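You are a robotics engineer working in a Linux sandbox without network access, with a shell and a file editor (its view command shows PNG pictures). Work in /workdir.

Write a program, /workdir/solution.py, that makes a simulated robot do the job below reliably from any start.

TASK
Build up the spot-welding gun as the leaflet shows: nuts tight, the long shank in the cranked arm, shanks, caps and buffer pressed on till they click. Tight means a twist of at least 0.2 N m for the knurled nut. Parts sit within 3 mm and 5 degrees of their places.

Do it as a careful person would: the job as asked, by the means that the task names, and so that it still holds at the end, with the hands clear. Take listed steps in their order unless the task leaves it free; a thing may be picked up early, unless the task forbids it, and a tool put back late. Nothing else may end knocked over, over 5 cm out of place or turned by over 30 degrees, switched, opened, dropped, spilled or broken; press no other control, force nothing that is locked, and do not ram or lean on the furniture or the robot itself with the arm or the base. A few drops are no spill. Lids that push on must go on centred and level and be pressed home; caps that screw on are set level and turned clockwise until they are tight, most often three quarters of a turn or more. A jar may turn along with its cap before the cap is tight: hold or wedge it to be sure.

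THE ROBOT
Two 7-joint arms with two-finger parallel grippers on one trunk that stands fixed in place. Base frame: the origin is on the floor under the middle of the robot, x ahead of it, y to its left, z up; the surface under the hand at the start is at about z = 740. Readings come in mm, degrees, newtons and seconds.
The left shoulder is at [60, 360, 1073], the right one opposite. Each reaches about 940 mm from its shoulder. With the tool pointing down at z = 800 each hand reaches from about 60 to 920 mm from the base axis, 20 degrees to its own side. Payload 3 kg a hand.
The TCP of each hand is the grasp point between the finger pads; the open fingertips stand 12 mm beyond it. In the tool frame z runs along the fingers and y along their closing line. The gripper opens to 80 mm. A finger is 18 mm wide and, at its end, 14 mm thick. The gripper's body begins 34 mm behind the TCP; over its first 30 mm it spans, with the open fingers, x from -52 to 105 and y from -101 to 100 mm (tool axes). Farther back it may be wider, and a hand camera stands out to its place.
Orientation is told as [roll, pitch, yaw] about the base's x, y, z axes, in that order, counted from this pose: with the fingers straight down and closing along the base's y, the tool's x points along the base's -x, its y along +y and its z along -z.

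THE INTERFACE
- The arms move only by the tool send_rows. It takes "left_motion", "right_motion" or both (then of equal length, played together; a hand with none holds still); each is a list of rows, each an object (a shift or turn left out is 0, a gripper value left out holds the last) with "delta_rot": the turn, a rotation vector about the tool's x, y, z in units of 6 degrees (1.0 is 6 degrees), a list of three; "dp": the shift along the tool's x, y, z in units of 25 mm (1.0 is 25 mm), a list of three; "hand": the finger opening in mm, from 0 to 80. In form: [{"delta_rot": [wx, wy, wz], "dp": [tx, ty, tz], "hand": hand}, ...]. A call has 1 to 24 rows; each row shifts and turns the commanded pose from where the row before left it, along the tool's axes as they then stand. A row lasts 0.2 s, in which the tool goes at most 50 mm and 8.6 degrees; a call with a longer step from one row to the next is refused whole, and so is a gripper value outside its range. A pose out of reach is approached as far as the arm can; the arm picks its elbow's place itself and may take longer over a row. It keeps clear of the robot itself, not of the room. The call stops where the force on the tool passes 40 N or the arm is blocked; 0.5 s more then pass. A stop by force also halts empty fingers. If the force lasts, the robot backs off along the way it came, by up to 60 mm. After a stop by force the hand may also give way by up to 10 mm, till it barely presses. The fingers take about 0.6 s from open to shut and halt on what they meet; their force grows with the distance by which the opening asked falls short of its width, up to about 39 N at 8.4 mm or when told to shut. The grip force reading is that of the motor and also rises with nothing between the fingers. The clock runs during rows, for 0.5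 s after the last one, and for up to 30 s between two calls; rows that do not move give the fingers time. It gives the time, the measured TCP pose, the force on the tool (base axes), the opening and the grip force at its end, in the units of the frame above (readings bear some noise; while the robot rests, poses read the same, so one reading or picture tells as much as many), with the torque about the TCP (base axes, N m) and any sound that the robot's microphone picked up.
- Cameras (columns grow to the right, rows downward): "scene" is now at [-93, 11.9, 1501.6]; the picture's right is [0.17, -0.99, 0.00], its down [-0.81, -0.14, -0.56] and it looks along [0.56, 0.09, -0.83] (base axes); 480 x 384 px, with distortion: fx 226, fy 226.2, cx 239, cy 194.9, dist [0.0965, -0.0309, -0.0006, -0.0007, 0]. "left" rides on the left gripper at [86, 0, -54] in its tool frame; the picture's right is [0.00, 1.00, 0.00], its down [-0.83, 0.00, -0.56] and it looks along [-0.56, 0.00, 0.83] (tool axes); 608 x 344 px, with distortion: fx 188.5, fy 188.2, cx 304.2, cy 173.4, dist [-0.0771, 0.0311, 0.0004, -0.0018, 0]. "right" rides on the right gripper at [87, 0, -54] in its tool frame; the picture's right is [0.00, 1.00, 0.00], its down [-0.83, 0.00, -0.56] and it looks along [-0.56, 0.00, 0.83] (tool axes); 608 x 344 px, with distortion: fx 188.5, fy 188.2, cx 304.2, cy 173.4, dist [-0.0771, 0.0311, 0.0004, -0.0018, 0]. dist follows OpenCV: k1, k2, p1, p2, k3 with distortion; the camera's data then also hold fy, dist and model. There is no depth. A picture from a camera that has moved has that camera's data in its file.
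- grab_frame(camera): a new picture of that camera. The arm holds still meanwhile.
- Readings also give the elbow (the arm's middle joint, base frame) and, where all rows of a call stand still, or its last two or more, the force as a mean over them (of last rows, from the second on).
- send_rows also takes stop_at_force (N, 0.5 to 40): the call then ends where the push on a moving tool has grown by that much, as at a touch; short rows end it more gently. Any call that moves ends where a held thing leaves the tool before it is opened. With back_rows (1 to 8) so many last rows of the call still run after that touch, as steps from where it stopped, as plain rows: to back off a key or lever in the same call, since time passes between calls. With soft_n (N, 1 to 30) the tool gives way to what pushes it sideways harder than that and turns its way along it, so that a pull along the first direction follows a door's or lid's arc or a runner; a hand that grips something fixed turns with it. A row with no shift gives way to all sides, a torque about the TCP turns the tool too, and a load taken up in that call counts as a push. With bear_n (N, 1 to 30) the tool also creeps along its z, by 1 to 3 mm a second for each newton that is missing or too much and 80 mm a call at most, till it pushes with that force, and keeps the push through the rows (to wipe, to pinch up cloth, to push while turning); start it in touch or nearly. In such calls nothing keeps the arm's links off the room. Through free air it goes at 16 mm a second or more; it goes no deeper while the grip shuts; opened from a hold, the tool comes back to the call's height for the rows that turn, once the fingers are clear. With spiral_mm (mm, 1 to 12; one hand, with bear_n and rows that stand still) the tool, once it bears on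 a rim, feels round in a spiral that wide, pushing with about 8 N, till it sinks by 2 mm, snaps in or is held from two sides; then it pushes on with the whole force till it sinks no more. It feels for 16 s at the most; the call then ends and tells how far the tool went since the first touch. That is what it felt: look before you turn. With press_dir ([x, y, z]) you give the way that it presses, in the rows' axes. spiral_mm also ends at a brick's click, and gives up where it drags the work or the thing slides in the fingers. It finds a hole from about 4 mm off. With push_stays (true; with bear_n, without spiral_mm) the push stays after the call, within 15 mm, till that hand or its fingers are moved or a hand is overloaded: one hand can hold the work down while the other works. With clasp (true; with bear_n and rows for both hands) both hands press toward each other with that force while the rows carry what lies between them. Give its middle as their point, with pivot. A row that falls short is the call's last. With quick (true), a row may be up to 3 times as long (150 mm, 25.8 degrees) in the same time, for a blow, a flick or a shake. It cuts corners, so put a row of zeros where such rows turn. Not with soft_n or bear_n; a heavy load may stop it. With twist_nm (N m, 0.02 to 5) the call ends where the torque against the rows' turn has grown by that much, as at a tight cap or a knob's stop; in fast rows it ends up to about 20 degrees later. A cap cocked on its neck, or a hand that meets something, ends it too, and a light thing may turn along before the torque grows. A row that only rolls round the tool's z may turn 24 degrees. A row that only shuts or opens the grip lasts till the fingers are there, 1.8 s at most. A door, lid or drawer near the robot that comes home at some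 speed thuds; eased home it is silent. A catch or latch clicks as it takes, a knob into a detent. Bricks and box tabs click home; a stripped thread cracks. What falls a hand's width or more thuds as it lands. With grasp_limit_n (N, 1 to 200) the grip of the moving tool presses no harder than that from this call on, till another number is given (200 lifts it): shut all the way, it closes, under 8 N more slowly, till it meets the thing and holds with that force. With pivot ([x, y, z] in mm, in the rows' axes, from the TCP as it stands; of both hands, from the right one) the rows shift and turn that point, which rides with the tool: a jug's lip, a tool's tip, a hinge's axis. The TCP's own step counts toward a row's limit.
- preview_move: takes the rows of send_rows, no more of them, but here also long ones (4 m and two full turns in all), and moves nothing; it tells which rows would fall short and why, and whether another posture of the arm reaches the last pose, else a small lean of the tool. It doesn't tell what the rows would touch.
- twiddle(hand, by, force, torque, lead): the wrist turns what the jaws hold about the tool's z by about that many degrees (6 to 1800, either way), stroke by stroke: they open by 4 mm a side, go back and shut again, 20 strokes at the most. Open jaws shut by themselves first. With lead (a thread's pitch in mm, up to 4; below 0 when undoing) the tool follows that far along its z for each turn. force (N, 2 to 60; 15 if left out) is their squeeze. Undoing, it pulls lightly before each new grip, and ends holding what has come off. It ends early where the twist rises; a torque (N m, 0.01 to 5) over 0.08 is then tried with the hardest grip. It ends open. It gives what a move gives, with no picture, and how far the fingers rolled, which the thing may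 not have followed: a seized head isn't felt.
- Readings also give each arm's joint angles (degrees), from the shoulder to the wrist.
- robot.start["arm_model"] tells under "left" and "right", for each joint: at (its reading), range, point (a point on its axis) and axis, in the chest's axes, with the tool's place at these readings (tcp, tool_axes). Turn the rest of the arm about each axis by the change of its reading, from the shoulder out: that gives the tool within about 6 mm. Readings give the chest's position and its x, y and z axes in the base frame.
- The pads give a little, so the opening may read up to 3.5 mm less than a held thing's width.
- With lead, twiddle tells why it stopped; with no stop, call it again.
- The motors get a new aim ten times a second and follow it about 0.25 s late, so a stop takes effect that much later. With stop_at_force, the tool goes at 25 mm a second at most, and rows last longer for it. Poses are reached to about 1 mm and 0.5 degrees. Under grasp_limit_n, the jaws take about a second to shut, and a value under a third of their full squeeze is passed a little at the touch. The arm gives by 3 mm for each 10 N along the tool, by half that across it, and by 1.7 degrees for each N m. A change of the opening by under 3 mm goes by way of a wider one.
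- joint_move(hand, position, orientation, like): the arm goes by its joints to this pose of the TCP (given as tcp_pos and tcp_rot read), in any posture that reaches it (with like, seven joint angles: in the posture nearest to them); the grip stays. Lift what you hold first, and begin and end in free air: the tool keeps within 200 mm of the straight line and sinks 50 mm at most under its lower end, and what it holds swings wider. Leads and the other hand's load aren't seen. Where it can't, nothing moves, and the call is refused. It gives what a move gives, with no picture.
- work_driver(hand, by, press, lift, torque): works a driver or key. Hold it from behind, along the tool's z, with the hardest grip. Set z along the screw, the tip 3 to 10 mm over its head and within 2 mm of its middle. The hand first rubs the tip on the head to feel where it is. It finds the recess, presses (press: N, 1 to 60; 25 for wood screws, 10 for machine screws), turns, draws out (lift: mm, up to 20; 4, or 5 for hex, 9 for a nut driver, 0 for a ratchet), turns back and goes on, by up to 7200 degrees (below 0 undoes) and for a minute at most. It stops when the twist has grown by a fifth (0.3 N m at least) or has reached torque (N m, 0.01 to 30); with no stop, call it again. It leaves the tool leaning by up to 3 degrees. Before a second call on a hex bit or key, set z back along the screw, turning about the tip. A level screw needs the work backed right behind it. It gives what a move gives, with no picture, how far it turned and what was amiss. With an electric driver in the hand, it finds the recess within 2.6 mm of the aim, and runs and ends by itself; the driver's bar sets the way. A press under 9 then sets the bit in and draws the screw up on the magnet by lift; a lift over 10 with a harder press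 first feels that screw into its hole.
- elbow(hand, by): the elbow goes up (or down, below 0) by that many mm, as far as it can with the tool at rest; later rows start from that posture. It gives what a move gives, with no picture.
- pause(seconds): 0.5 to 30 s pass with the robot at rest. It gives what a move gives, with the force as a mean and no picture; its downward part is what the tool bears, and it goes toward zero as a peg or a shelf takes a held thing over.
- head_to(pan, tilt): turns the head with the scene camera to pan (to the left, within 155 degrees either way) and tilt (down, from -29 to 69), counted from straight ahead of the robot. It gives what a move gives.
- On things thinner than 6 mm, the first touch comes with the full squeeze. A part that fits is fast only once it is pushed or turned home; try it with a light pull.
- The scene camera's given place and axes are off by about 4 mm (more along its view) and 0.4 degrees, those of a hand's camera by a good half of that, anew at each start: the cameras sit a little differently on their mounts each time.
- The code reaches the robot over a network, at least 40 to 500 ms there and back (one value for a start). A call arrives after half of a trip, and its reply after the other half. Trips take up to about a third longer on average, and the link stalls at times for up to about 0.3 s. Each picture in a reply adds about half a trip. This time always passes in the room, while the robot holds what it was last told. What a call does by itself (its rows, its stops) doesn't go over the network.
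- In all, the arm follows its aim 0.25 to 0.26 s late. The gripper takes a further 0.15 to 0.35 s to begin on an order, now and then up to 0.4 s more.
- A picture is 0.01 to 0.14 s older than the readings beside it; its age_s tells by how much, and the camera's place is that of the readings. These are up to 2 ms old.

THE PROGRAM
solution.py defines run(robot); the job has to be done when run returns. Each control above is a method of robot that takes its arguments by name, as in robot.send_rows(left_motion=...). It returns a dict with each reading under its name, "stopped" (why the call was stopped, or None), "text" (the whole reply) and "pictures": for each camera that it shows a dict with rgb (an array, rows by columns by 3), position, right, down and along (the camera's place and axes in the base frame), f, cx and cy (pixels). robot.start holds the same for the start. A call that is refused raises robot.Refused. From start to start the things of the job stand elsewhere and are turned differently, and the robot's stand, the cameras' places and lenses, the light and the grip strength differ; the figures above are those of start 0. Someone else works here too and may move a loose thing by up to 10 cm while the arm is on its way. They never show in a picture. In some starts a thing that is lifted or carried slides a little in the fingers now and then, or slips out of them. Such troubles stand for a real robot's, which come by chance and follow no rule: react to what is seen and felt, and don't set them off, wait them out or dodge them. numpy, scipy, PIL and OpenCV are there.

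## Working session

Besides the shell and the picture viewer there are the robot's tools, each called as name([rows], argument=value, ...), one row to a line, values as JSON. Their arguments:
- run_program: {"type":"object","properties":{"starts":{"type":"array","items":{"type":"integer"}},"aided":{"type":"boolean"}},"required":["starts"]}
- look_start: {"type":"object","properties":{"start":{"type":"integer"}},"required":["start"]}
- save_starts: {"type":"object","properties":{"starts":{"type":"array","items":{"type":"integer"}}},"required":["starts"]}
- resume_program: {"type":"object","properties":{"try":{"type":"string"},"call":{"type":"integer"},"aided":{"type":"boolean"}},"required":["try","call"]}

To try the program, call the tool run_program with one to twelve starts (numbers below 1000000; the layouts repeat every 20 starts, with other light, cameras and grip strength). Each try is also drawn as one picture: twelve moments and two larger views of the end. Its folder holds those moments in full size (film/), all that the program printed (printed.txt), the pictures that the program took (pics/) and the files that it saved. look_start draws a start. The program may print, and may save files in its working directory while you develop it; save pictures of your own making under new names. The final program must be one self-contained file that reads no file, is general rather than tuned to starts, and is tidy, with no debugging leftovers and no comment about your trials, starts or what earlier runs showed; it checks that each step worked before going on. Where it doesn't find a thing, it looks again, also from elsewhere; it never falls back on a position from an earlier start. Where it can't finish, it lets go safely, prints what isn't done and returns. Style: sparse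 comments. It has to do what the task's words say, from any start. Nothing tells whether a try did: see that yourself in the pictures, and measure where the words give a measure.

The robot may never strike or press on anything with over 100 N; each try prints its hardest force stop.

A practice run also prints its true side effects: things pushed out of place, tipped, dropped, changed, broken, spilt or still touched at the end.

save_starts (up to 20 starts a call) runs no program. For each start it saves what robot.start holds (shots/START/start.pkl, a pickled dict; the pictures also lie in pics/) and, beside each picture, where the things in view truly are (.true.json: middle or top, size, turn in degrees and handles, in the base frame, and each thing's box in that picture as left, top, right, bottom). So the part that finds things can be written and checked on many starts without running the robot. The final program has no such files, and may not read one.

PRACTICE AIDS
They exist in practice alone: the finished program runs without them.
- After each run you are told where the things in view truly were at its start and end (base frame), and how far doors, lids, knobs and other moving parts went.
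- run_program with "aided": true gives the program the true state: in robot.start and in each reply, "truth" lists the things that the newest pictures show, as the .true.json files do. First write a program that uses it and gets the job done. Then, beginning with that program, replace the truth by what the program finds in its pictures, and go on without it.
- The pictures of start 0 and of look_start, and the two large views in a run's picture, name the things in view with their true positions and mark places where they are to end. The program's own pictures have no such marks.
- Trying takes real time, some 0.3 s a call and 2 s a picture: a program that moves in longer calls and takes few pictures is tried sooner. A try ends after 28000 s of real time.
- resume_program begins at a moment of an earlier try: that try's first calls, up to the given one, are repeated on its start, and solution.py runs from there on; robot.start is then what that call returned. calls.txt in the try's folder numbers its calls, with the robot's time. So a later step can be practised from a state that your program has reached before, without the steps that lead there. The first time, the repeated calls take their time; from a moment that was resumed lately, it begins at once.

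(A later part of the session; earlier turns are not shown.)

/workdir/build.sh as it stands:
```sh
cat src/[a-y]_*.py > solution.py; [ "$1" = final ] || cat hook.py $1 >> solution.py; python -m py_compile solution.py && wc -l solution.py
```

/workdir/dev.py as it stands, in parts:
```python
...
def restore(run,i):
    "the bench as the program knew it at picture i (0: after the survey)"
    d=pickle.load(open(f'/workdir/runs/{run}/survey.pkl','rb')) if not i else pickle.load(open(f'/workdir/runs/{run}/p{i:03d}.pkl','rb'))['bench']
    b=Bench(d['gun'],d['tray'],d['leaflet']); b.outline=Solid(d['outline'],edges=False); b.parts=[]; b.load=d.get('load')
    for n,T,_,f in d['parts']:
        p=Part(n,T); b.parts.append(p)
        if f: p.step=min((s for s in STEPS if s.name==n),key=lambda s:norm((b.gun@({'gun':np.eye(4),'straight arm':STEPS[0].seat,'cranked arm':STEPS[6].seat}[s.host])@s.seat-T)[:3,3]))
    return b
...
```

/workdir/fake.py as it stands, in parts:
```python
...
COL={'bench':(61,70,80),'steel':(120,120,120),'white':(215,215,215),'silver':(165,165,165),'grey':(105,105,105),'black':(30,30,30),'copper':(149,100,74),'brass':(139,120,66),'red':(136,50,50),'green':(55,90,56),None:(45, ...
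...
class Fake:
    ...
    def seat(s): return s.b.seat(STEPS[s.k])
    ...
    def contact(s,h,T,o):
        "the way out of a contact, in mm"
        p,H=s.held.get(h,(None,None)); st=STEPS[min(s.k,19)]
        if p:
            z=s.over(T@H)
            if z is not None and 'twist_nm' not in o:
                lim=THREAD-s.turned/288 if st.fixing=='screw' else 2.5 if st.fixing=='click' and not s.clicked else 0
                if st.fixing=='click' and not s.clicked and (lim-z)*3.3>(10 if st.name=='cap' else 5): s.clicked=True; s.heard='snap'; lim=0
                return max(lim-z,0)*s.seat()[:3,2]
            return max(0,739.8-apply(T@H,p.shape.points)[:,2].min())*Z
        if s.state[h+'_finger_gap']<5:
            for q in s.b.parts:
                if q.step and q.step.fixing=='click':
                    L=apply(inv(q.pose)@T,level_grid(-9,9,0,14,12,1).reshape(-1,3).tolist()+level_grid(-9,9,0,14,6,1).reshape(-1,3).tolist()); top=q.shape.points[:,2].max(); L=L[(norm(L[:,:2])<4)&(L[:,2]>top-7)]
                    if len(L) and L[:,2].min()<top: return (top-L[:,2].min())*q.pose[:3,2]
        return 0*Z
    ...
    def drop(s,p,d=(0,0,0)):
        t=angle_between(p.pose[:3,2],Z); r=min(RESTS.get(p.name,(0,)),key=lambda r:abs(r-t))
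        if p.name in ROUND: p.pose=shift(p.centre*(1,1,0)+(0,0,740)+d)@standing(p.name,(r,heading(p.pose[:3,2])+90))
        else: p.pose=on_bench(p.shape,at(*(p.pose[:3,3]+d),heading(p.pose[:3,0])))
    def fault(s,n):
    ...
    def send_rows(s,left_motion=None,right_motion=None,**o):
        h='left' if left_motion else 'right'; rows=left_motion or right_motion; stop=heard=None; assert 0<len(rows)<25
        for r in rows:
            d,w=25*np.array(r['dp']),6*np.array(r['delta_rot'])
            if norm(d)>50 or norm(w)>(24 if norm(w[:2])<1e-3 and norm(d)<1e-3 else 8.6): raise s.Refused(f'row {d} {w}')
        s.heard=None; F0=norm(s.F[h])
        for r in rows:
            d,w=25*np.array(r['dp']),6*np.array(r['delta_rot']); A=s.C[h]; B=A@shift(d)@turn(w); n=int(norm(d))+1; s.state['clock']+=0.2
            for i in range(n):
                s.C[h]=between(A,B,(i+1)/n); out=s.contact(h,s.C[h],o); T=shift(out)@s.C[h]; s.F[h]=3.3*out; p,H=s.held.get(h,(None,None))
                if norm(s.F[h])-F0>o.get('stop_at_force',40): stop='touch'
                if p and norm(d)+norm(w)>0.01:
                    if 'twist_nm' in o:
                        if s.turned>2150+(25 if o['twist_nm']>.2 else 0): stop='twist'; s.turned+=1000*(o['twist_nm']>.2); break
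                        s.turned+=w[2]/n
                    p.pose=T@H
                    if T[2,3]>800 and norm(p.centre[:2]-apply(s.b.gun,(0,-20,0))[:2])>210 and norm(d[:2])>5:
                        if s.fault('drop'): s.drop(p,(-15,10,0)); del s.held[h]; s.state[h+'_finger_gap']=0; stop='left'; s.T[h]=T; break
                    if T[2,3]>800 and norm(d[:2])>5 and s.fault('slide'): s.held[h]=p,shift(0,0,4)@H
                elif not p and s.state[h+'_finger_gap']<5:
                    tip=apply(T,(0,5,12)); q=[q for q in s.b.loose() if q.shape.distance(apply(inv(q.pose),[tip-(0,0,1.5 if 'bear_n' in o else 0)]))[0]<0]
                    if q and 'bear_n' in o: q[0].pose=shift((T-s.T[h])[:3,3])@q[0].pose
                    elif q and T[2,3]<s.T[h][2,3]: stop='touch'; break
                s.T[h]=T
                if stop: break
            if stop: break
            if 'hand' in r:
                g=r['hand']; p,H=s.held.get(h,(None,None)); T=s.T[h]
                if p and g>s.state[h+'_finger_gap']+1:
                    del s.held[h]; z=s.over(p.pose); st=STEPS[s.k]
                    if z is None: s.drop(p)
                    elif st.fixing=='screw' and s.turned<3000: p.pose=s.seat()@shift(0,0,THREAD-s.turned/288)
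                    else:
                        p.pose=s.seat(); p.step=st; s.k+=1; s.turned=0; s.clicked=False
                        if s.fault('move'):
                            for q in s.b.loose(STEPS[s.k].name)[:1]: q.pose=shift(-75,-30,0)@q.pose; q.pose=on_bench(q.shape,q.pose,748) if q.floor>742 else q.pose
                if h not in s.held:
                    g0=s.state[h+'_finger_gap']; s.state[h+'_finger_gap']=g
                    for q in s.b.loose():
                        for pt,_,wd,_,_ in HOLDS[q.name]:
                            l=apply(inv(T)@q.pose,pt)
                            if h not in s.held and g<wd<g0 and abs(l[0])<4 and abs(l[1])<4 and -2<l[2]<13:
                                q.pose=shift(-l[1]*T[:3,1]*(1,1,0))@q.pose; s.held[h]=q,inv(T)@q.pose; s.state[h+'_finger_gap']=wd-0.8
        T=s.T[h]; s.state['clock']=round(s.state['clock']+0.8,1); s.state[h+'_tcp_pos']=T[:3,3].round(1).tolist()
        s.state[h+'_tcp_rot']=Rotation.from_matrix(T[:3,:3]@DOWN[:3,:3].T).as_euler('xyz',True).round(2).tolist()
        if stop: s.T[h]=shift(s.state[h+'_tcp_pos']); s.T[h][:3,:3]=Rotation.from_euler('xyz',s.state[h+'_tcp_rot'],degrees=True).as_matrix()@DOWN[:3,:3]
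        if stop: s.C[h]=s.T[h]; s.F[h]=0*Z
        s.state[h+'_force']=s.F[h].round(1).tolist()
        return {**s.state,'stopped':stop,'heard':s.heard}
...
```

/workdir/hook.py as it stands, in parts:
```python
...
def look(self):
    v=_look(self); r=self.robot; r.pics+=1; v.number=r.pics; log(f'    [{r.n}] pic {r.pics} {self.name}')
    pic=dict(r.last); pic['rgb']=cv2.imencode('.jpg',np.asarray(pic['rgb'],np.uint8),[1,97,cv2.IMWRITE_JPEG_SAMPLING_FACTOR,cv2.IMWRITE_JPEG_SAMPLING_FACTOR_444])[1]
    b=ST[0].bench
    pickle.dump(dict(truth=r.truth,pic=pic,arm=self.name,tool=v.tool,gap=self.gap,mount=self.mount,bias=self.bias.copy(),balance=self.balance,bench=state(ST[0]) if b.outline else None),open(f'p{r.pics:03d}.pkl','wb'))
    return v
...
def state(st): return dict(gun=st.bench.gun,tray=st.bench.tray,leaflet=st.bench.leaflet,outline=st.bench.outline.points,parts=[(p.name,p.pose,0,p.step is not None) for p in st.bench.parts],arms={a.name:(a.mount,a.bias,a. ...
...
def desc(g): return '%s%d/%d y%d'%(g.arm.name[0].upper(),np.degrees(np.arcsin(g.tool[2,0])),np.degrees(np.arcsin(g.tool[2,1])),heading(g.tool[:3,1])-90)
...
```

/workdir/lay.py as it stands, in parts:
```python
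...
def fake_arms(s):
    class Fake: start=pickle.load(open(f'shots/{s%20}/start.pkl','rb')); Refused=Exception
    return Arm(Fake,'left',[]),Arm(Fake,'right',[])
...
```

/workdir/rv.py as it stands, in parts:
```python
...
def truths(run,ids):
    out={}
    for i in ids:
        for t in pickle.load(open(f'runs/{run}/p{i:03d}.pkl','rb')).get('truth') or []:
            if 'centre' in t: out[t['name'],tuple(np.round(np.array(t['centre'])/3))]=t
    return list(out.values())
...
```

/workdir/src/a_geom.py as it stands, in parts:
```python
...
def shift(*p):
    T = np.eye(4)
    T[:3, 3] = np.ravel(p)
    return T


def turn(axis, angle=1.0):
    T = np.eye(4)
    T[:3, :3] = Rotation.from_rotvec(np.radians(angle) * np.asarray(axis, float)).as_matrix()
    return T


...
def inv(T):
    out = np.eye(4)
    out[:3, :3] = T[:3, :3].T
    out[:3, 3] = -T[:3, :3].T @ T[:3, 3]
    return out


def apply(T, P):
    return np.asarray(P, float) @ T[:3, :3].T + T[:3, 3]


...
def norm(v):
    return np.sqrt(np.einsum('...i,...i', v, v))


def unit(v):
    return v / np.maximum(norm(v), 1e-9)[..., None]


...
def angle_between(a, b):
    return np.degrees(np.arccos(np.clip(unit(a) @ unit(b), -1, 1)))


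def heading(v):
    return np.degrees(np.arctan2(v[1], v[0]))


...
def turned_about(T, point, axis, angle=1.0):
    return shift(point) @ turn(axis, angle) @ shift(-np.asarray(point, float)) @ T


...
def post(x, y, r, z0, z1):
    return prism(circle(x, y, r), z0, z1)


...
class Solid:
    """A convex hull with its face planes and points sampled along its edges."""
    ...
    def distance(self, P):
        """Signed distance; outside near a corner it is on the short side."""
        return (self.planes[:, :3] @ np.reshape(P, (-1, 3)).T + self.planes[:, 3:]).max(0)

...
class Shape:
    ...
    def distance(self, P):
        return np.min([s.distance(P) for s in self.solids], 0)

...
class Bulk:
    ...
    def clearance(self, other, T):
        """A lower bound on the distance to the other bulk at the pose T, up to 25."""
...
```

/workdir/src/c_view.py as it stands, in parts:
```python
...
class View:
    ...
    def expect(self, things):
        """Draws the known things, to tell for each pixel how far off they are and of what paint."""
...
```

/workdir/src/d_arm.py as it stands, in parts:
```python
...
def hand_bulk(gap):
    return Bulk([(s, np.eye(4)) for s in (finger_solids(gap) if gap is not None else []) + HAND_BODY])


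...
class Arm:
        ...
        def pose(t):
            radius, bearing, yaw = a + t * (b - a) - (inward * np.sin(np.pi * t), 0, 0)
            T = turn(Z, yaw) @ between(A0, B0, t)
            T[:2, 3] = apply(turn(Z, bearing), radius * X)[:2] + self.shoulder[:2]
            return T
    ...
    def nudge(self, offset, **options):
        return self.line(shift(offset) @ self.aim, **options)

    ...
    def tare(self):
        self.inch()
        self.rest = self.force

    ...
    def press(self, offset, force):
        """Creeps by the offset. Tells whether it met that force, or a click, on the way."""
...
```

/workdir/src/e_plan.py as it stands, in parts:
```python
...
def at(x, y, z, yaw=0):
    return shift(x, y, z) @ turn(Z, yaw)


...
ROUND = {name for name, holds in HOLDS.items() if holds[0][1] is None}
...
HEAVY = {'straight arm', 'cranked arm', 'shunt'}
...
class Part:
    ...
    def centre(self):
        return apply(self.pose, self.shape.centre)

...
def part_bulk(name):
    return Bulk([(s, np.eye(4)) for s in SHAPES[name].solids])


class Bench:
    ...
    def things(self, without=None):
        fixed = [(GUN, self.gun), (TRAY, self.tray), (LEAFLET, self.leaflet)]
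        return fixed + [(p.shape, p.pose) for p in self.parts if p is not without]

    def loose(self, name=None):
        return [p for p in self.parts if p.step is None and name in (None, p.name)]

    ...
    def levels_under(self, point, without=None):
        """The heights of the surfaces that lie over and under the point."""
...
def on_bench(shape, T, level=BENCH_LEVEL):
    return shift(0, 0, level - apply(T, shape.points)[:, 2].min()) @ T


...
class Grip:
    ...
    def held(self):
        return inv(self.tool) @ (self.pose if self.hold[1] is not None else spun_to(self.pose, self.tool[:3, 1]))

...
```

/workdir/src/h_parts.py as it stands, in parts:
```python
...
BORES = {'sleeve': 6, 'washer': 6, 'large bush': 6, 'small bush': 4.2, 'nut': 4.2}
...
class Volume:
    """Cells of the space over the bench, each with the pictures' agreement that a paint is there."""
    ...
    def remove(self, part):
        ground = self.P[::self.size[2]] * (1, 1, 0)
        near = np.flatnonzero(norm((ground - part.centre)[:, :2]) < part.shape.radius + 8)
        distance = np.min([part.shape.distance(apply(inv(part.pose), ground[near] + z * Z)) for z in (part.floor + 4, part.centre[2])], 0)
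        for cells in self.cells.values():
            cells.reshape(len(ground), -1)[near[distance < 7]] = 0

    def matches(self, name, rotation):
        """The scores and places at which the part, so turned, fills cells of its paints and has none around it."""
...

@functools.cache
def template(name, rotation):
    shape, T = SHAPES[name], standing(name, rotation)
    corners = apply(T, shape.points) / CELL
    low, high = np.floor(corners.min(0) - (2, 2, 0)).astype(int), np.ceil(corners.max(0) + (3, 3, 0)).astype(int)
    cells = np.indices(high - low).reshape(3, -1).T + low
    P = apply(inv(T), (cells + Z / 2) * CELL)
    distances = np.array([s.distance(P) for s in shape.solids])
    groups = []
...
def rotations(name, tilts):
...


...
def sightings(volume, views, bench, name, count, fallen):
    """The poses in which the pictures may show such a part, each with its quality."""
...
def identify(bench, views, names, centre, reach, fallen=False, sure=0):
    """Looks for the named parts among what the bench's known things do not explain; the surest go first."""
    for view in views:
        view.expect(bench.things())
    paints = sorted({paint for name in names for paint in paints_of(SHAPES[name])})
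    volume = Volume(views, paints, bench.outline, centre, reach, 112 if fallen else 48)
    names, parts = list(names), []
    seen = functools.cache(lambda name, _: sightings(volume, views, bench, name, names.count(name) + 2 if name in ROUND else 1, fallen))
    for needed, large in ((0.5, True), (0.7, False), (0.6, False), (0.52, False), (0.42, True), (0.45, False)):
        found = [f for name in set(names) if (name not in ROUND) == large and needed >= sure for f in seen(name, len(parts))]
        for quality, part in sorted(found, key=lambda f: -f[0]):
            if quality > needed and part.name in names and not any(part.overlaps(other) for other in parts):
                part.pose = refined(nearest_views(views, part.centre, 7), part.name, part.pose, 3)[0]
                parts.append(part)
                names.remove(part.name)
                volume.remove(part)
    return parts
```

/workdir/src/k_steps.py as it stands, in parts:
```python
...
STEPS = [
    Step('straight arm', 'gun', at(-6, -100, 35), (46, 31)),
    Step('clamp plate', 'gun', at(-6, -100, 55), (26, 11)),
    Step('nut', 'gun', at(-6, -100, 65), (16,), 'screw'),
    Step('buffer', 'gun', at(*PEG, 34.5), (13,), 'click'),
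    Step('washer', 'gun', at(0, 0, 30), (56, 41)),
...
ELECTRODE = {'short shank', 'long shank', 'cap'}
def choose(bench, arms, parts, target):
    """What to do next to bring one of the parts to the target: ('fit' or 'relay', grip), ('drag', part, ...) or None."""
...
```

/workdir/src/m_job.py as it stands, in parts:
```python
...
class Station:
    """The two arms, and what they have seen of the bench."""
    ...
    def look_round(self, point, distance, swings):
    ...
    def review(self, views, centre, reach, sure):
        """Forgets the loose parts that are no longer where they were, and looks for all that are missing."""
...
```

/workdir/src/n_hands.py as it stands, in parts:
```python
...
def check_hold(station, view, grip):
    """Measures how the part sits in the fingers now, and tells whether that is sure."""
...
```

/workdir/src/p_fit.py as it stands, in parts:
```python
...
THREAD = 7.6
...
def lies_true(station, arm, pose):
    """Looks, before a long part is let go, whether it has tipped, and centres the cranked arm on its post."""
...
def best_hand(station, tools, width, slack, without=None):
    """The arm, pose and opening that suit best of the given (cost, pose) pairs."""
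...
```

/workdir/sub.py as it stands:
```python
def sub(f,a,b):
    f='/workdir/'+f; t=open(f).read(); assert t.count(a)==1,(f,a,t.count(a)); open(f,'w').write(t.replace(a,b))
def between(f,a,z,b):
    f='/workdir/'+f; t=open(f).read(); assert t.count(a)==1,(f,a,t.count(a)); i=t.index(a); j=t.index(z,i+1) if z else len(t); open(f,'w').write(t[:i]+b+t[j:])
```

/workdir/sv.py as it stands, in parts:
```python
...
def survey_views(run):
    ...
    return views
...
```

View /workdir/v/a.png

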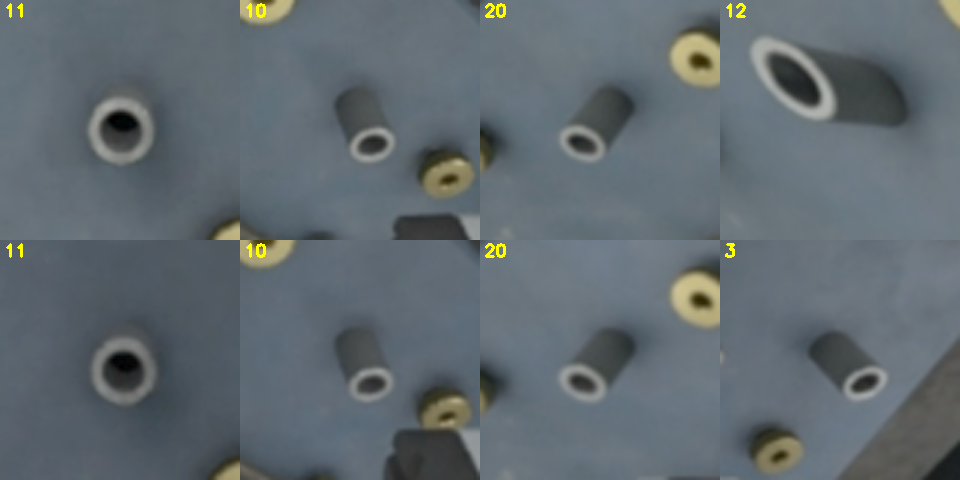

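```bash
cd /workdir && cat > /tmp/t2.py <<'EOF'
from sv import *
import dev
for run in sys.argv[1:]:
    b=restore(run,0); old=b.parts; b.parts=[]; views=survey_views(run)
    for v in views: v.expect(b.things())
    vol=Volume(views,['grey'],b.outline,b.gun[:3,3],800,48)
    ts=[t for t in truths(run,range(1,21)) if 'sleeve' in t['name']][0]; c=np.array(ts['centre'])
    for p in old:
        if p.name!='sleeve': vol.remove(p)
    out=[]
    for bore in (6,0):
        BORES['sleeve']=bore; template.cache_clear()
        own=oth=0
        for rot in rotations('sleeve',(0,90)):
            s,pl=vol.matches('sleeve',rot); m=norm((pl-c)[:,:2])<8
            own=max(own,s[m].max(initial=0)); 
            if s[~m&(norm((pl-c)[:,:2])>25)].max(initial=0)>oth: k=np.where(norm((pl-c)[:,:2])>25,s,0).argmax(); oth=s[k]; w=apply(inv(b.gun),pl[k]).round()
        out.append('bore %d own %.2f other %.2f %s'%(bore,own,oth,w))
    print(run,ts['tilt'],apply(inv(b.gun),c).round(),*out,flush=True)
EOF
export OMP_NUM_THREADS=1 PYTHONPATH=.:$PYTHONPATH; (python /tmp/t2.py 012_start1{2,3,4,5,6,7,8,9} >o0 2>&1 & python /tmp/t2.py 015_start{21,22,23,24,25,27,29,30,38} > o1 2>&1; wait); cat o0 o1
```

```text
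012_start12 0 [ 185. -177.   15.] bore 6 own 0.45 other 0.47 [-114.   20.   28.] bore 0 own 0.54 other 0.54 [-118.   24.    8.]
012_start13 0 [ 482. -188.   15.] bore 6 own 0.54 other 0.44 [-36. -55.  28.] bore 0 own 0.48 other 0.50 [-652. -254.    0.]
012_start14 0 [ 306. -222.   14.] bore 6 own 0.60 other 0.44 [-115.   24.   23.] bore 0 own 0.70 other 0.53 [-115.   24.   23.]
012_start15 0 [ 389. -214.   15.] bore 6 own 0.58 other 0.46 [ 608. -262.   28.] bore 0 own 0.65 other 0.52 [-116.   22.   12.]
012_start16 0 [185. 108.  14.] bore 6 own 0.60 other 0.49 [ 609. -255.   27.] bore 0 own 0.70 other 0.54 [-651. -251.    3.]
012_start17 0 [ 308. -234.   16.] bore 6 own 0.59 other 0.47 [-116.   26.   21.] bore 0 own 0.60 other 0.53 [-112.   22.   21.]
012_start18 0 [ 134. -219.   15.] bore 6 own 0.35 other 0.45 [-124.   27.   16.] bore 0 own 0.44 other 0.51 [-112.   23.   20.]
012_start19 0 [203.  99.  15.] bore 6 own 0.58 other 0.43 [-650. -255.    4.] bore 0 own 0.72 other 0.55 [-650. -255.    4.]
015_start21 0 [ 480. -189.   15.] bore 6 own 0.59 other 0.45 [-114.   22.   24.] bore 0 own 0.43 other 0.50 [-114.   22.   24.]
015_start22 0 [ 440. -190.   15.] bore 6 own 0.75 other 0.51 [ 612. -253.   28.] bore 0 own 0.70 other 0.54 [ 612. -253.   28.]
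015_start23 0 [202. -50.  15.] bore 6 own 0.67 other 0.49 [ 616. -253.   20.] bore 0 own 0.72 other 0.52 [ 616. -253.   20.]
015_start24 0 [167. 179.  15.] bore 6 own 0.48 other 0.48 [ 610. -257.   28.] bore 0 own 0.64 other 0.53 [-642. -261.   20.]
015_start25 0 [274. -42.  23.] bore 6 own 0.65 other 0.46 [ 617. -255.   20.] bore 0 own 0.64 other 0.52 [ 617. -259.   20.]
015_start27 90 [ 94. 116.   9.] bore 6 own 0.67 other 0.39 [-28. -50.  28.] bore 0 own 0.72 other 0.47 [-652. -251.   -0.]
015_start29 0 [388.  -2.  23.] bore 6 own 0.67 other 0.48 [ 614. -258.   28.] bore 0 own 0.74 other 0.55 [ 614. -258.   28.]
015_start30 0 [ 167. -140.   15.] bore 6 own 0.51 other 0.39 [-29. -50.  28.] bore 0 own 0.58 other 0.41 [-652. -255.    0.]
015_start38 0 [ 135. -219.   15.] bore 6 own 0.40 other 0.43 [-127.   36.   12.] bore 0 own 0.54 other 0.50 [-651. -253.    4.]
```

```bash
cd /workdir && python - <<'EOF'
from sub import *
sub('src/h_parts.py','''    seen = functools.cache(lambda name, _: sightings(volume, views, bench, name, names.count(name) + 2 if name in ROUND else 1, fallen))
''','''
    @functools.cache
    def seen(name, _known):
        # Shadows look much like the grey sleeve.
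        places = 9 if name == 'sleeve' else names.count(name) + 2 if name in ROUND else 1
        return sightings(volume, views, bench, name, places, fallen)

''')
f='fake.py'
sub(f,"""        if s.state[h+'_finger_gap']<5:
            for q in s.b.parts:""","""        if s.state[h+'_finger_gap']<5:
            for q in s.b.loose():
                d=hand_bulk(0).clearance(part_bulk(q.name),inv(T)@q.pose) if norm(q.centre-T[:3,3])<90 else 9
                if d<0 and apply(T,(0,0,12))[2]>q.centre[2]+0.3*(q.centre[2]-q.floor): s.on=q; return -d*Z
            for q in s.b.parts:""")
between(f,"                    tip=apply(T,(0,5,12))","                s.T[h]=T\n                if stop","""                    if s.on and out[2]>0.5: s.on.pose=shift((T-s.T[h])[:3,3]*(1,1,0))@s.on.pose
                    elif not s.on:
                        for q in s.b.loose():
                            if norm(q.centre-T[:3,3])<50 and hand_bulk(0).clearance(part_bulk(q.name),inv(T)@q.pose)<0: q.pose=shift((T-s.T[h])[:3,3]*(1,1,0))@q.pose
""")
sub(f,"s.C[h]=between(A,B,(i+1)/n); out","s.on=None; s.C[h]=between(A,B,(i+1)/n); out")
sub(f,"lim=THREAD-s.turned/288 if st.fixing=='screw' else 2.5 if st.fixing=='click' and not s.clicked else 0\n                if st.fixing=='click' and not s.clicked and (lim-z)*3.3>(10 if st.name=='cap' else 5)","lim=THREAD-s.turned/288 if st.fixing=='screw' else 1.5 if st.fixing=='click' and not s.clicked else 0\n                if st.fixing=='click' and not s.clicked and (lim-z)*3.3>(10 if st.name=='cap' else 5)")
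sub(f,"p.pose=s.seat(); p.step=st; s.k+=1; s.turned=0; s.clicked=False","p.pose=s.seat(); p.step=st; s.k+=1; s.turned=0; p.loosely=st.fixing=='click' and not s.clicked; s.clicked=False")
sub(f,"""                    for q in s.b.loose():
                        for pt""","""                    for q in s.b.parts[::-1]:
                        if q.step and q.name in ELECTRODE and abs(T[:3,1]@q.pose[:3,2])>.9 and norm(q.centre-T[:3,3])<45 and g<40<g0:
                            last=max((x for x in s.b.parts if x.step and x.step.host==q.step.host),key=lambda x:[y is x.step for y in STEPS].index(True))
                            s.state[h+'_finger_gap']=[46,59,60.2,73.2][[y is last.step for y in STEPS].index(True)-16]
                            if last.loosely and o.get('grasp_limit_n',200)>=9: last.loosely=False; s.heard='snap'
                            break
                    for q in s.b.loose():
                        for pt""")
sub(f,"        s.state[h+'_force']=","        sh=np.array([60,360*(1 if h=='left' else -1),1073]); s.state[h+'_elbow']=((sh+apply(T,-207*Z))/2+200*Z).tolist()\n        s.state[h+'_force']=")
EOF
export OMP_NUM_THREADS=1; (time python fake.py 0 > o0 2>&1 & python fake.py 13 drop=4 slide=1 move=8 > o1 2>&1; wait); cat o0 o1; python lg.py f0; python lg.py f13
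```

```text
fitted 20
FAULT slide
FAULT drop
Stopped: the washer is nowhere to be seen. Not fitted: washer, sleeve, cranked arm, large bush, small bush, pin, side plate, nut, nut, shunt, nut, nut, short shank, long shank, cap, cap.
fitted 4
== f0
SURVEY gun [495.4 90.6 739.3] missing [] cpu 66
STEP 10 side plate t689.2 pic63
 choose 8.7 drag right [-55.4 23.0] True side plate [330.4 111.3 745.1] t0 6s
 !search side plate [275.0 134.3 745.0]
 !review 3 last p67 forgot [] found ['side plate [274.9 134.1 745.1] t0'] missing []
STEP 20 check
 !seen [111, 112] h-0.2 q0.93 
END calls 1039 pics 112 sim 1666.6 real 190 cpu 190 MB 309
== f13
SURVEY gun [646.1 90.2 739.7] missing [] cpu 64
STEP 0 straight arm t72.0 pic20
 !set_down
 !search clamp plate [450.0 -300.0 744.3]
 !review 3 last p25 forgot [] found ['clamp plate [449.7 -300.2 744.6] t0'] missing []
STEP 1 clamp plate t171.2 pic30
 !hold p33 True [-0.2 -0.0 4.2] [0.2 -0.4 0.0] 
STEP 4 washer t399.8 pic41
 !travel failed right [645.4 89.4 857.5] [676.3 -159.5 875.0] left
 !bring failed gap 0
 !search washer [676.3 -159.5 775.0]
 !review 3 last p46 forgot [] found [] missing ['washer']
 !review 8 last p51 forgot [] found [] missing ['washer']
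 !review 26 last p69 forgot [] found [] missing ['washer']
 !review 44 last p87 forgot [] found [] missing ['washer']
 !search washer [611.0 -227.0 739.7]
 !review 3 last p90 forgot [] found [] missing ['washer']
 !review 8 last p95 forgot [] found [] missing ['washer']
 !review 26 last p113 forgot [] found [] missing ['washer']
 !review 44 last p131 forgot [] found [] missing ['washer']
END calls 443 pics 131 sim 699.2 real 222 cpu 222 MB 336
real	3m13.647s
user	3m8.373s
sys	0m1.455s
```

```bash
cd /workdir && cat > mc.py <<'EOF'
"parts fallen on the gun, offline: python mc.py SEED COUNT [see]"
from fake import *
import fake
def settle(b,p,T,rng):
    sol=[(s,S) for sh,S in b.things(p) for s in sh.solids if norm(apply(S,s.centre)-T[:3,3])<s.radius+p.shape.radius+170]
    own=np.vstack([p.shape.points,p.shape.P[::2]]); oth=np.vstack([apply(S,np.vstack([s.points,Solid(s.points,spacing=3).edges[:,:3]])) for s,S in sol])
    faces=[s.planes@inv(S) for s,S in sol]; cs=np.array([apply(S,s.centre) for s,S in sol]); rs=np.array([s.radius for s,S in sol])
    def free(T):
        P=apply(T,own); c=apply(T,p.shape.centre)
        if P[:,2].min()<740: return False
        for k in np.flatnonzero(norm(cs-c)<rs+p.shape.radius):
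            if (faces[k][:,:3]@P.T+faces[k][:,3:]).max(0).min()<-0.1: return False
        Q=oth[norm(oth-c)<p.shape.radius]
        return not len(Q) or p.shape.distance(apply(inv(T),Q)).min()>-0.1
    for st in (4,1,0.25):
        while free(shift(0,0,-st)@T): T=shift(0,0,-st)@T
    for i in range(2500):
        a=10**rng.uniform(-1,0.3); d=rng.normal(size=3)*a; d[2]=-abs(d[2])*0.5-0.25*norm(d[:2])
        U=shift(d)@turned_about(T,apply(T,p.shape.centre),rng.normal(size=3)*(1,1,.4),a*70/p.shape.radius)
        if free(U): T=U
    return T
def case(seed):
    rng=np.random.default_rng(seed); s=int(rng.integers(20)); k=int(rng.integers(20)); r=Fake(s,{}); b=r.b; arms=fake_arms(s)
    for st in STEPS[:k]:
        p=b.loose(st.name)[0]; p.pose=b.seat(st); p.step=st
    st=STEPS[k]; p=b.loose(st.name)[0]; target=b.seat(st); c=apply(target,p.shape.centre); way=unit((p.centre-c)*(1,1,0))
    c=c+way*rng.uniform(0,150)+rng.normal(size=3)*(15,15,0); c[2]=880
    R=turn(rng.normal(size=3),90 if rng.random()<.5 else 6) if p.name in ROUND else turn(rng.normal(size=3),6)
    T=shift(c)@R@turn(Z,rng.normal()*20)@shift(-target[:3,3])@target@shift(-p.shape.centre); p.pose=settle(b,p,T,rng); b.step=st
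    return r,b,arms,k,p,target
if __name__=='__main__':
    for seed in range(int(sys.argv[1]),int(sys.argv[1])+int(sys.argv[2])):
        r,b,arms,k,p,target=case(seed); t=time.time(); o=[]; head='%d %d %s g%s t%d'%(seed,k,p.name,apply(inv(b.gun),p.centre).round().astype(int).tolist(),angle_between(p.pose[:3,2],Z))
        if 'see' in sys.argv:
            st=Station(r); st.bench=Bench(b.gun,b.tray,b.leaflet); st.bench.outline=b.outline; st.bench.step=b.step
            for q in b.parts:
                if q is not p: x=Part(q.name,q.pose); x.step=q.step; st.bench.parts.append(x)
            for a in st.arms: a.balance=np.array(COL['bench'],float)
            old=list(st.bench.parts); pt=np.r_[p.centre[:2]+(20,-15),775]; st.review(st.look_round(pt,170,(0,75,-75)),pt,130,0.5); f=[q for q in st.bench.parts if q not in old]
            print(head,'NOT SEEN' if not f else 'off %.1f %.0f'%(norm(f[0].centre-p.centre),angle_between(f[0].pose[:3,2],p.pose[:3,2])),'%.0fs'%(time.time()-t),flush=True); continue
        for tries in range(4):
            c,a=choose(b,arms,[p],target)
            if c==np.inf: o.append('**FAIL**'); break
            if a[0]=='fit': o.append(f'fit {c:.1f} {desc(a[1])}'); break
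            if a[0]=='relay': o.append(f'relay {c:.1f} {desc(a[1])}'); break
            p.pose=settle(b,p,shift(a[4]-2.5*(not a[5])*unit(a[4])+Z)@p.pose,np.random.default_rng(0)); o.append(f'drag {c:.1f} {norm(a[4]):.0f} {a[5]}')
        else: o.append('**LOOP**')
        print(head,' | '.join(o),'%.0fs'%(time.time()-t),flush=True)
EOF
python - <<'EOF'
from sub import *
sub('fake.py',"        else: p.pose=on_bench(p.shape,at(*(p.pose[:3,3]+d),heading(p.pose[:3,0])))","        else: p.pose=at(*(p.pose[:3,3]+d),heading(p.pose[:3,0]))\n        p.pose=on_bench(p.shape,p.pose,max(s.b.levels_under(p.centre,p)))")
EOF
export OMP_NUM_THREADS=1; (timeout 550 python mc.py 0 45 > o0 2>&1 & timeout 550 python mc.py 100 45 > o1 2>&1; wait); cat o0 o1 | cut -c1-170
```

```text
0 12 nut g[102, 2, 28] t0 fit 5.0 L2/0 12s
1 10 side plate g[22, -144, 5] t0 drag 8.6 90 True | fit 0.2 R0/0 8s
2 5 sleeve g[134, 23, 30] t89 drag 32.9 60 True | relay 14.1 R-24/0 22s
3 1 clamp plate g[-19, -71, 26] t0 drag 18.2 180 True | fit 5.2 L17/0 10s
4 18 cap g[-108, -43, 17] t90 relay 10.5 EL3/0 11s
5 16 short shank g[-61, -78, 28] t87 drag 45.9 30 True | drag 41.4 30 True | fit 7.6 L-4/-2 19s
6 10 side plate g[38, -83, 62] t34 fit 6.2 L9/-13 3s
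7 12 nut g[92, -143, 7] t0 fit 8.7 R18/0 9s
8 6 cranked arm g[-208, -65, 29] t4 fit 2.0 L0/-4 0s
9 17 long shank g[-155, -28, 8] t89 drag 23.1 63 False | fit 0.0 L0/0 8s
10 19 cap g[-154, -29, 11] t0 drag 19.8 60 True | relay 10.5 L-30/0 60s
11 2 nut g[53, -136, 7] t0 fit 1.9 L-6/0 10s
12 5 sleeve g[134, -106, 87] t0 fit 0.5 L0/0 1s
13 17 long shank g[-50, -10, 28] t89 **FAIL** 1s
14 16 short shank g[-74, -137, 8] t89 drag 21.6 120 True | fit 1.9 L9/0 9s
15 13 shunt g[-119, -19, 42] t21 fit 4.1 L-17/11 0s
16 11 nut g[26, -27, 28] t0 fit 4.9 L1/0 7s
17 16 short shank g[-116, -71, 17] t89 drag 36.8 30 True | fit 9.2 L8/1 17s
18 7 large bush g[110, -43, 84] t72 relay 7.4 R-17/0 9s
19 8 small bush g[157, 60, 68] t179 relay 37.4 R0/0 12s
20 5 sleeve g[110, -17, 30] t90 drag 28.8 45 True | relay 14.4 R-17/-5 23s
21 15 nut g[-40, -73, 28] t0 fit 7.8 L6/0 9s
22 7 large bush g[38, -16, 32] t72 **FAIL** 7s
23 13 shunt g[-75, -8, 41] t28 fit 6.2 R9/26 3s
24 6 cranked arm g[-135, -9, 38] t12 fit 2.4 L9/-8 0s
25 3 buffer g[-11, 56, 30] t179 relay 35.7 L44/0 11s
26 9 pin g[20, 79, 28] t79 drag 37.0 18 False | **FAIL** 10s
27 13 shunt g[-43, 12, 47] t17 fit 4.7 L17/-3 0s
28 17 long shank g[-31, -16, 60] t90 **FAIL** 3s
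29 1 clamp plate g[-73, -73, 23] t15 drag 27.4 15 True | drag 9.9 45 True | fit 1.3 L0/0 18s
30 4 washer g[71, -25, 28] t19 **FAIL** 11s
31 18 cap g[-158, -53, 8] t90 drag 31.4 120 True | fit 1.0 L0/0 8s
32 3 buffer g[31, 46, 30] t0 **FAIL** 14s
33 8 small bush g[40, -10, 27] t179 relay 44.8 L-10/0 12s
34 0 straight arm g[-87, -191, 10] t0 fit 0.4 L0/0 0s
35 6 cranked arm g[-140, -3, 33] t7 fit 3.1 L0/-7 0s
36 3 buffer g[5, 27, 30] t0 fit 3.9 L9/0 2s
37 14 nut g[128, -132, 12] t90 drag 20.9 15 True | relay 21.3 L11/0 36s
38 9 pin g[-5, 36, 62] t79 relay 21.1 L0/-13 7s
39 10 side plate g[18, -72, 64] t21 **FAIL** 5s
40 14 nut g[111, -136, 8] t0 fit 2.3 R11/0 7s
41 19 cap g[-75, -39, 17] t90 drag 37.0 30 True | relay 11.5 EL9/0 16s
42 15 nut g[-18, 46, 28] t0 **FAIL** 13s
43 13 shunt g[-7, -17, 62] t1 fit 1.5 L0/1 0s
44 2 nut g[12, -111, 72] t0 fit 0.5 R0/0 1s
100 16 short shank g[-111, -73, 17] t89 drag 25.7 32 False | **FAIL** 12s
101 18 cap g[-131, -56, 22] t90 fit 6.2 L2/-3 4s
102 3 buffer g[55, 113, 10] t0 fit 1.5 L9/0 1s
103 6 cranked arm g[-97, 17, 54] t21 fit 2.9 L-17/3 0s
104 16 short shank g[-70, -97, 61] t102 fit 5.4 L12/-2 3s
105 12 nut g[148, -94, 79] t0 fit 0.3 L0/0 1s
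106 19 cap g[-160, -13, 8] t90 drag 42.7 18 False | **FAIL** 12s
107 12 nut g[53, -79, 37] t0 **FAIL** 14s
108 17 long shank g[-63, 39, 82] t97 fit 2.7 L0/5 1s
109 10 side plate g[92, -144, 5] t0 drag 8.5 90 True | fit 0.1 R0/0 7s
110 18 cap g[-100, -52, 17] t91 fit 5.5 R2/0 3s
111 3 buffer g[-13, 60, 30] t179 relay 30.3 L44/0 14s
112 2 nut g[45, -219, 7] t179 relay 34.5 R-17/0 12s
113 1 clamp plate g[27, -79, 52] t49 drag 15.9 120 True | fit 5.4 R9/0 12s
114 14 nut g[46, -79, 37] t0 **FAIL** 14s
115 14 nut g[101, -114, 84] t84 fit 6.1 R44/0 5s
116 3 buffer g[131, 144, 9] t89 drag 25.8 60 True | fit 7.3 R-30/0 12s
117 17 long shank g[-178, -12, 8] t89 fit 4.7 L0/-11 1s
118 18 cap g[3, -68, 32] t0 **FAIL** 6s
119 19 cap g[-80, -41, 17] t90 drag 33.1 45 True | fit 6.5 L-1/0 11s
120 17 long shank g[-157, -2, 11] t98 fit 6.0 L-6/-10 3s
121 12 nut g[115, -20, 28] t0 fit 5.6 R0/0 12s
122 16 short shank g[-181, -76, 8] t90 drag 20.6 15 True | fit 1.7 L0/0 7s
123 13 shunt g[-24, 12, 62] t0 fit 1.2 R0/0 0s
124 15 nut g[85, -21, 28] t179 **FAIL** 8s
125 17 long shank g[-90, -6, 17] t90 drag 34.4 30 True | relay 14.2 EL-7/0 21s
126 0 straight arm g[-165, -243, 10] t0 fit 0.1 R0/0 0s
127 1 clamp plate g[1, -144, 5] t0 drag 9.1 90 True | fit 1.6 L0/0 7s
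128 13 shunt g[-83, 4, 61] t2 fit 2.1 L0/2 0s
129 7 large bush g[33, -24, 32] t0 fit 4.9 L4/0 8s
130 9 pin g[14, 44, 74] t0 fit 1.1 L0/0 1s
131 12 nut g[157, 17, 28] t0 fit 3.0 L9/0 3s
132 2 nut g[109, -169, 7] t0 fit 1.6 L-9/0 2s
133 19 cap g[-80, -43, 17] t90 relay 12.9 EL-9/0 11s
134 19 cap g[-93, -19, 17] t90 relay 13.9 ER12/0 11s
135 10 side plate g[64, -26, 43] t54 **FAIL** 2s
136 2 nut g[-36, -72, 28] t0 fit 4.6 L3/0 10s
137 17 long shank g[-136, -4, 22] t90 fit 2.9 L0/5 0s
138 11 nut g[113, 47, 73] t89 fit 6.1 R38/0 4s
139 8 small bush g[102, 26, 27] t0 fit 3.2 L4/0 6s
140 13 shunt g[-140, -7, 45] t22 fit 4.1 L-17/5 0s
141 14 nut g[189, -97, 8] t0 fit 1.4 L17/0 1s
142 0 straight arm g[-96, -111, 37] t11 fit 1.5 R9/-7 0s
143 8 small bush g[147, 69, 68] t0 fit 1.5 L0/0 1s
144 15 nut g[-89, 15, 16] t0 drag 30.1 18 False | **FAIL** 26s
```

```bash
cd /workdir && cp o0 mc0.txt; cp o1 mc1.txt; export OMP_NUM_THREADS=1; (timeout 560 python mc.py 0 45 see > o0 2>&1 & timeout 560 python mc.py 100 45 see > o1 2>&1; wait); cat o0 o1 | awk '{n++} /NOT|Error|Trace/ {print; next} {for(i=1;i<=NF;i++) if($i=="off" && ($(i+1)>2 || $(i+2)>10)) print} END{print n}' | cut -c1-170
```

```text
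2 5 sleeve g[134, 23, 30] t89 NOT SEEN 3s
6 10 side plate g[38, -83, 62] t34 off 2.2 43 8s
12 5 sleeve g[134, -106, 87] t0 NOT SEEN 7s
20 5 sleeve g[110, -17, 30] t90 NOT SEEN 3s
103 6 cranked arm g[-97, 17, 54] t21 NOT SEEN 18s
120 17 long shank g[-157, -2, 11] t98 off 2.5 9 4s
135 10 side plate g[64, -26, 43] t54 NOT SEEN 8s
90
```

```bash
cd /workdir && python - <<'EOF'
from sub import *
between('src/p_fit.py','def lies_true(','def best_hand(','''def lies_true(station, arm, pose):
    """Looks, before a long part is let go, whether it has tipped, and centres the cranked arm on its post."""
    grip = arm.load
    part = grip.part
    for _ in range(2):
        if part.name not in HEAVY or not check_hold(station, arm.look(), grip):
            break
        off = inv(pose) @ part.pose
        if off[2, 3] > 4 or angle_between(off[:3, 2], Z) > 5:
            return False
        if part.name != 'cranked arm' or norm(off[:2, 3]) < 1 and abs(heading(off[:3, 0])) < 1.5:
            break
        arm.nudge(2.5 * Z)
        arm.settle(pose @ inv(at(*off[:2, 3], 0, heading(off[:3, 0]))) @ inv(pose) @ arm.pose, 0.6, grip.held[:3, 3])
        arm.tare()
        arm.press(-5 * Z, 3)
    return True


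''')
EOF
export OMP_NUM_THREADS=1; (python fake.py 6 > o0 2>&1 & python fake.py 13 drop=4 slide=1 move=8 > o1 2>&1; wait); cat o0 o1; python lg.py f6; python lg.py f13 | tail -12; python lg.py f6 16,17,18,19; sh build.sh; mkdir -p bak/src017; cp src/* bak/src017/
```

```text
fitted 20
FAULT slide
FAULT drop
FAULT move
fitted 20
== f6
SURVEY gun [547.0 89.9 739.2] missing ['nut'] cpu 61
STEP 3 buffer t314.4 pic33
 choose 23.9 drag left [17.3 -2.3] False buffer [573.2 -109.3 748.6] t89 15s
 !search buffer [590.6 -111.5 748.6]
 !review 3 last p37 forgot [] found ['buffer [587.1 -111.1 748.7] t89'] missing ['nut']
STEP 10 side plate t732.0 pic68
 choose 7.4 drag left [-42.4 42.4] True side plate [374.8 134.0 744.3] t0 7s
 !search side plate [332.4 176.4 744.3]
 !review 3 last p72 forgot [] found ['side plate [332.4 176.5 744.3] t0'] missing ['nut']
STEP 15 nut t1322.8 pic93
 !search nut [521.4 -238.8 739.2]
 !review 3 last p96 forgot [] found [] missing ['nut']
 !review 8 last p101 forgot [] found ['nut [284.7 -47.5 754.3] t89'] missing []
STEP 20 check
 !seen [125, 126] h-0.1 q0.95 
END calls 1103 pics 126 sim 1768.6 real 224 cpu 224 MB 296
 !review 3 last p46 forgot [] found ['washer [662.1 -149.0 749.8] t0'] missing []
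STEP 8 small bush t651.0 pic63
 !search small bush [460.9 -116.0 746.8]
 !review 3 last p68 forgot [] found ['small bush [386.0 -145.7 746.7] t0'] missing []
 !take failed
STEP 10 side plate t774.8 pic78
 choose 7.7 drag right [-60.0 0.0] True side plate [481.1 79.2 744.6] t0 8s
 !search side plate [421.2 79.2 744.6]
 !review 3 last p82 forgot [] found ['side plate [421.0 79.0 744.5] t0'] missing []
STEP 20 check
 !seen [127, 128] h-0.2 q0.95 
END calls 1102 pics 128 sim 1774.6 real 204 cpu 202 MB 306
STEP 16 short shank t1495.8 pic107
 choose 3.0 fit L0/6 y1 short shank [456.2 -167.0 755.6] t89 0s
  approach p108 q0.87 off [0.2 0.4 -0.0] 0.0 
  take gap 15.2/16.0 q0.87 
  register p110 host [-6.0 -100.0 35.0] -0.0 
  hold p110 True [0.0 0.0 0.0] [0.0 0.0 0.0] 
  push calls 15 at [0.0 0.0 1.7] drop 0 misses  [] pitch 0
  register p111 host [-5.8 -100.3 35.0] -0.1 
  pinch 3:46.0 6:46.0 9:46.0* 200:58.3 ['snap']
  fast ['snap']
STEP 17 long shank t1568.0 pic111
  register p112 host [-0.0 0.0 35.0] 0.0 
  swing calls 2
 choose 1.3 fit L0/0 y1 long shank [464.5 -213.8 755.7] t89 0s
  approach p113 q0.89 off [0.2 0.3 -0.1] -0.0 
  take gap 15.2/16.0 q0.86 
  register p115 host [0.0 0.0 35.0] 0.0 
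  hold p115 True [0.0 0.0 0.0] [0.0 0.0 0.0] 
  push calls 14 at [0.1 0.0 1.3] drop 0 misses  [] pitch 0
  register p116 host [0.2 -0.0 35.0] -0.0 
  pinch 3:59.0 6:59.0 9:59.0* 200:71.7 ['snap']
  fast ['snap']
STEP 18 cap t1630.8 pic116
 choose 1.9 fit L0/0 y2 cap [462.9 -263.8 755.4] t89 0s
  approach p117 q0.77 off [0.2 0.3 -0.0] -1.8 
  take gap 15.2/16.0 q0.75 
  register p119 host [-6.0 -100.3 35.0] -0.1 
  hold p119 True [0.0 0.0 0.0] [0.0 0.0 0.0] 
  push calls 14 at [0.1 0.0 1.5] drop 0 misses  [] pitch 0
  register p120 host [-5.8 -100.2 35.0] -0.1 
  pinch 3:60.2 6:60.2 9:60.2* 200:72.9 ['snap']
  fast ['snap']
STEP 19 cap t1694.0 pic120
 choose 3.3 fit L0/-5 y1 cap [462.0 -311.3 755.3] t89 0s
  approach p121 q0.94 off [0.3 0.3 -0.0] -0.5 
  take gap 15.2/16.0 q0.91 
  register p123 host [-0.0 0.0 35.0] -0.0 
  hold p123 True [0.0 0.0 0.0] [0.0 0.0 0.0] 
  push calls 14 at [-0.0 0.0 1.1] drop 0 misses  [] pitch 0
  register p124 host [0.2 -0.0 35.0] -0.0 
  pinch 3:73.2 6:73.2 9:73.2* 200:80.0 ['snap']
  fast ['snap']
2598 solution.py
```

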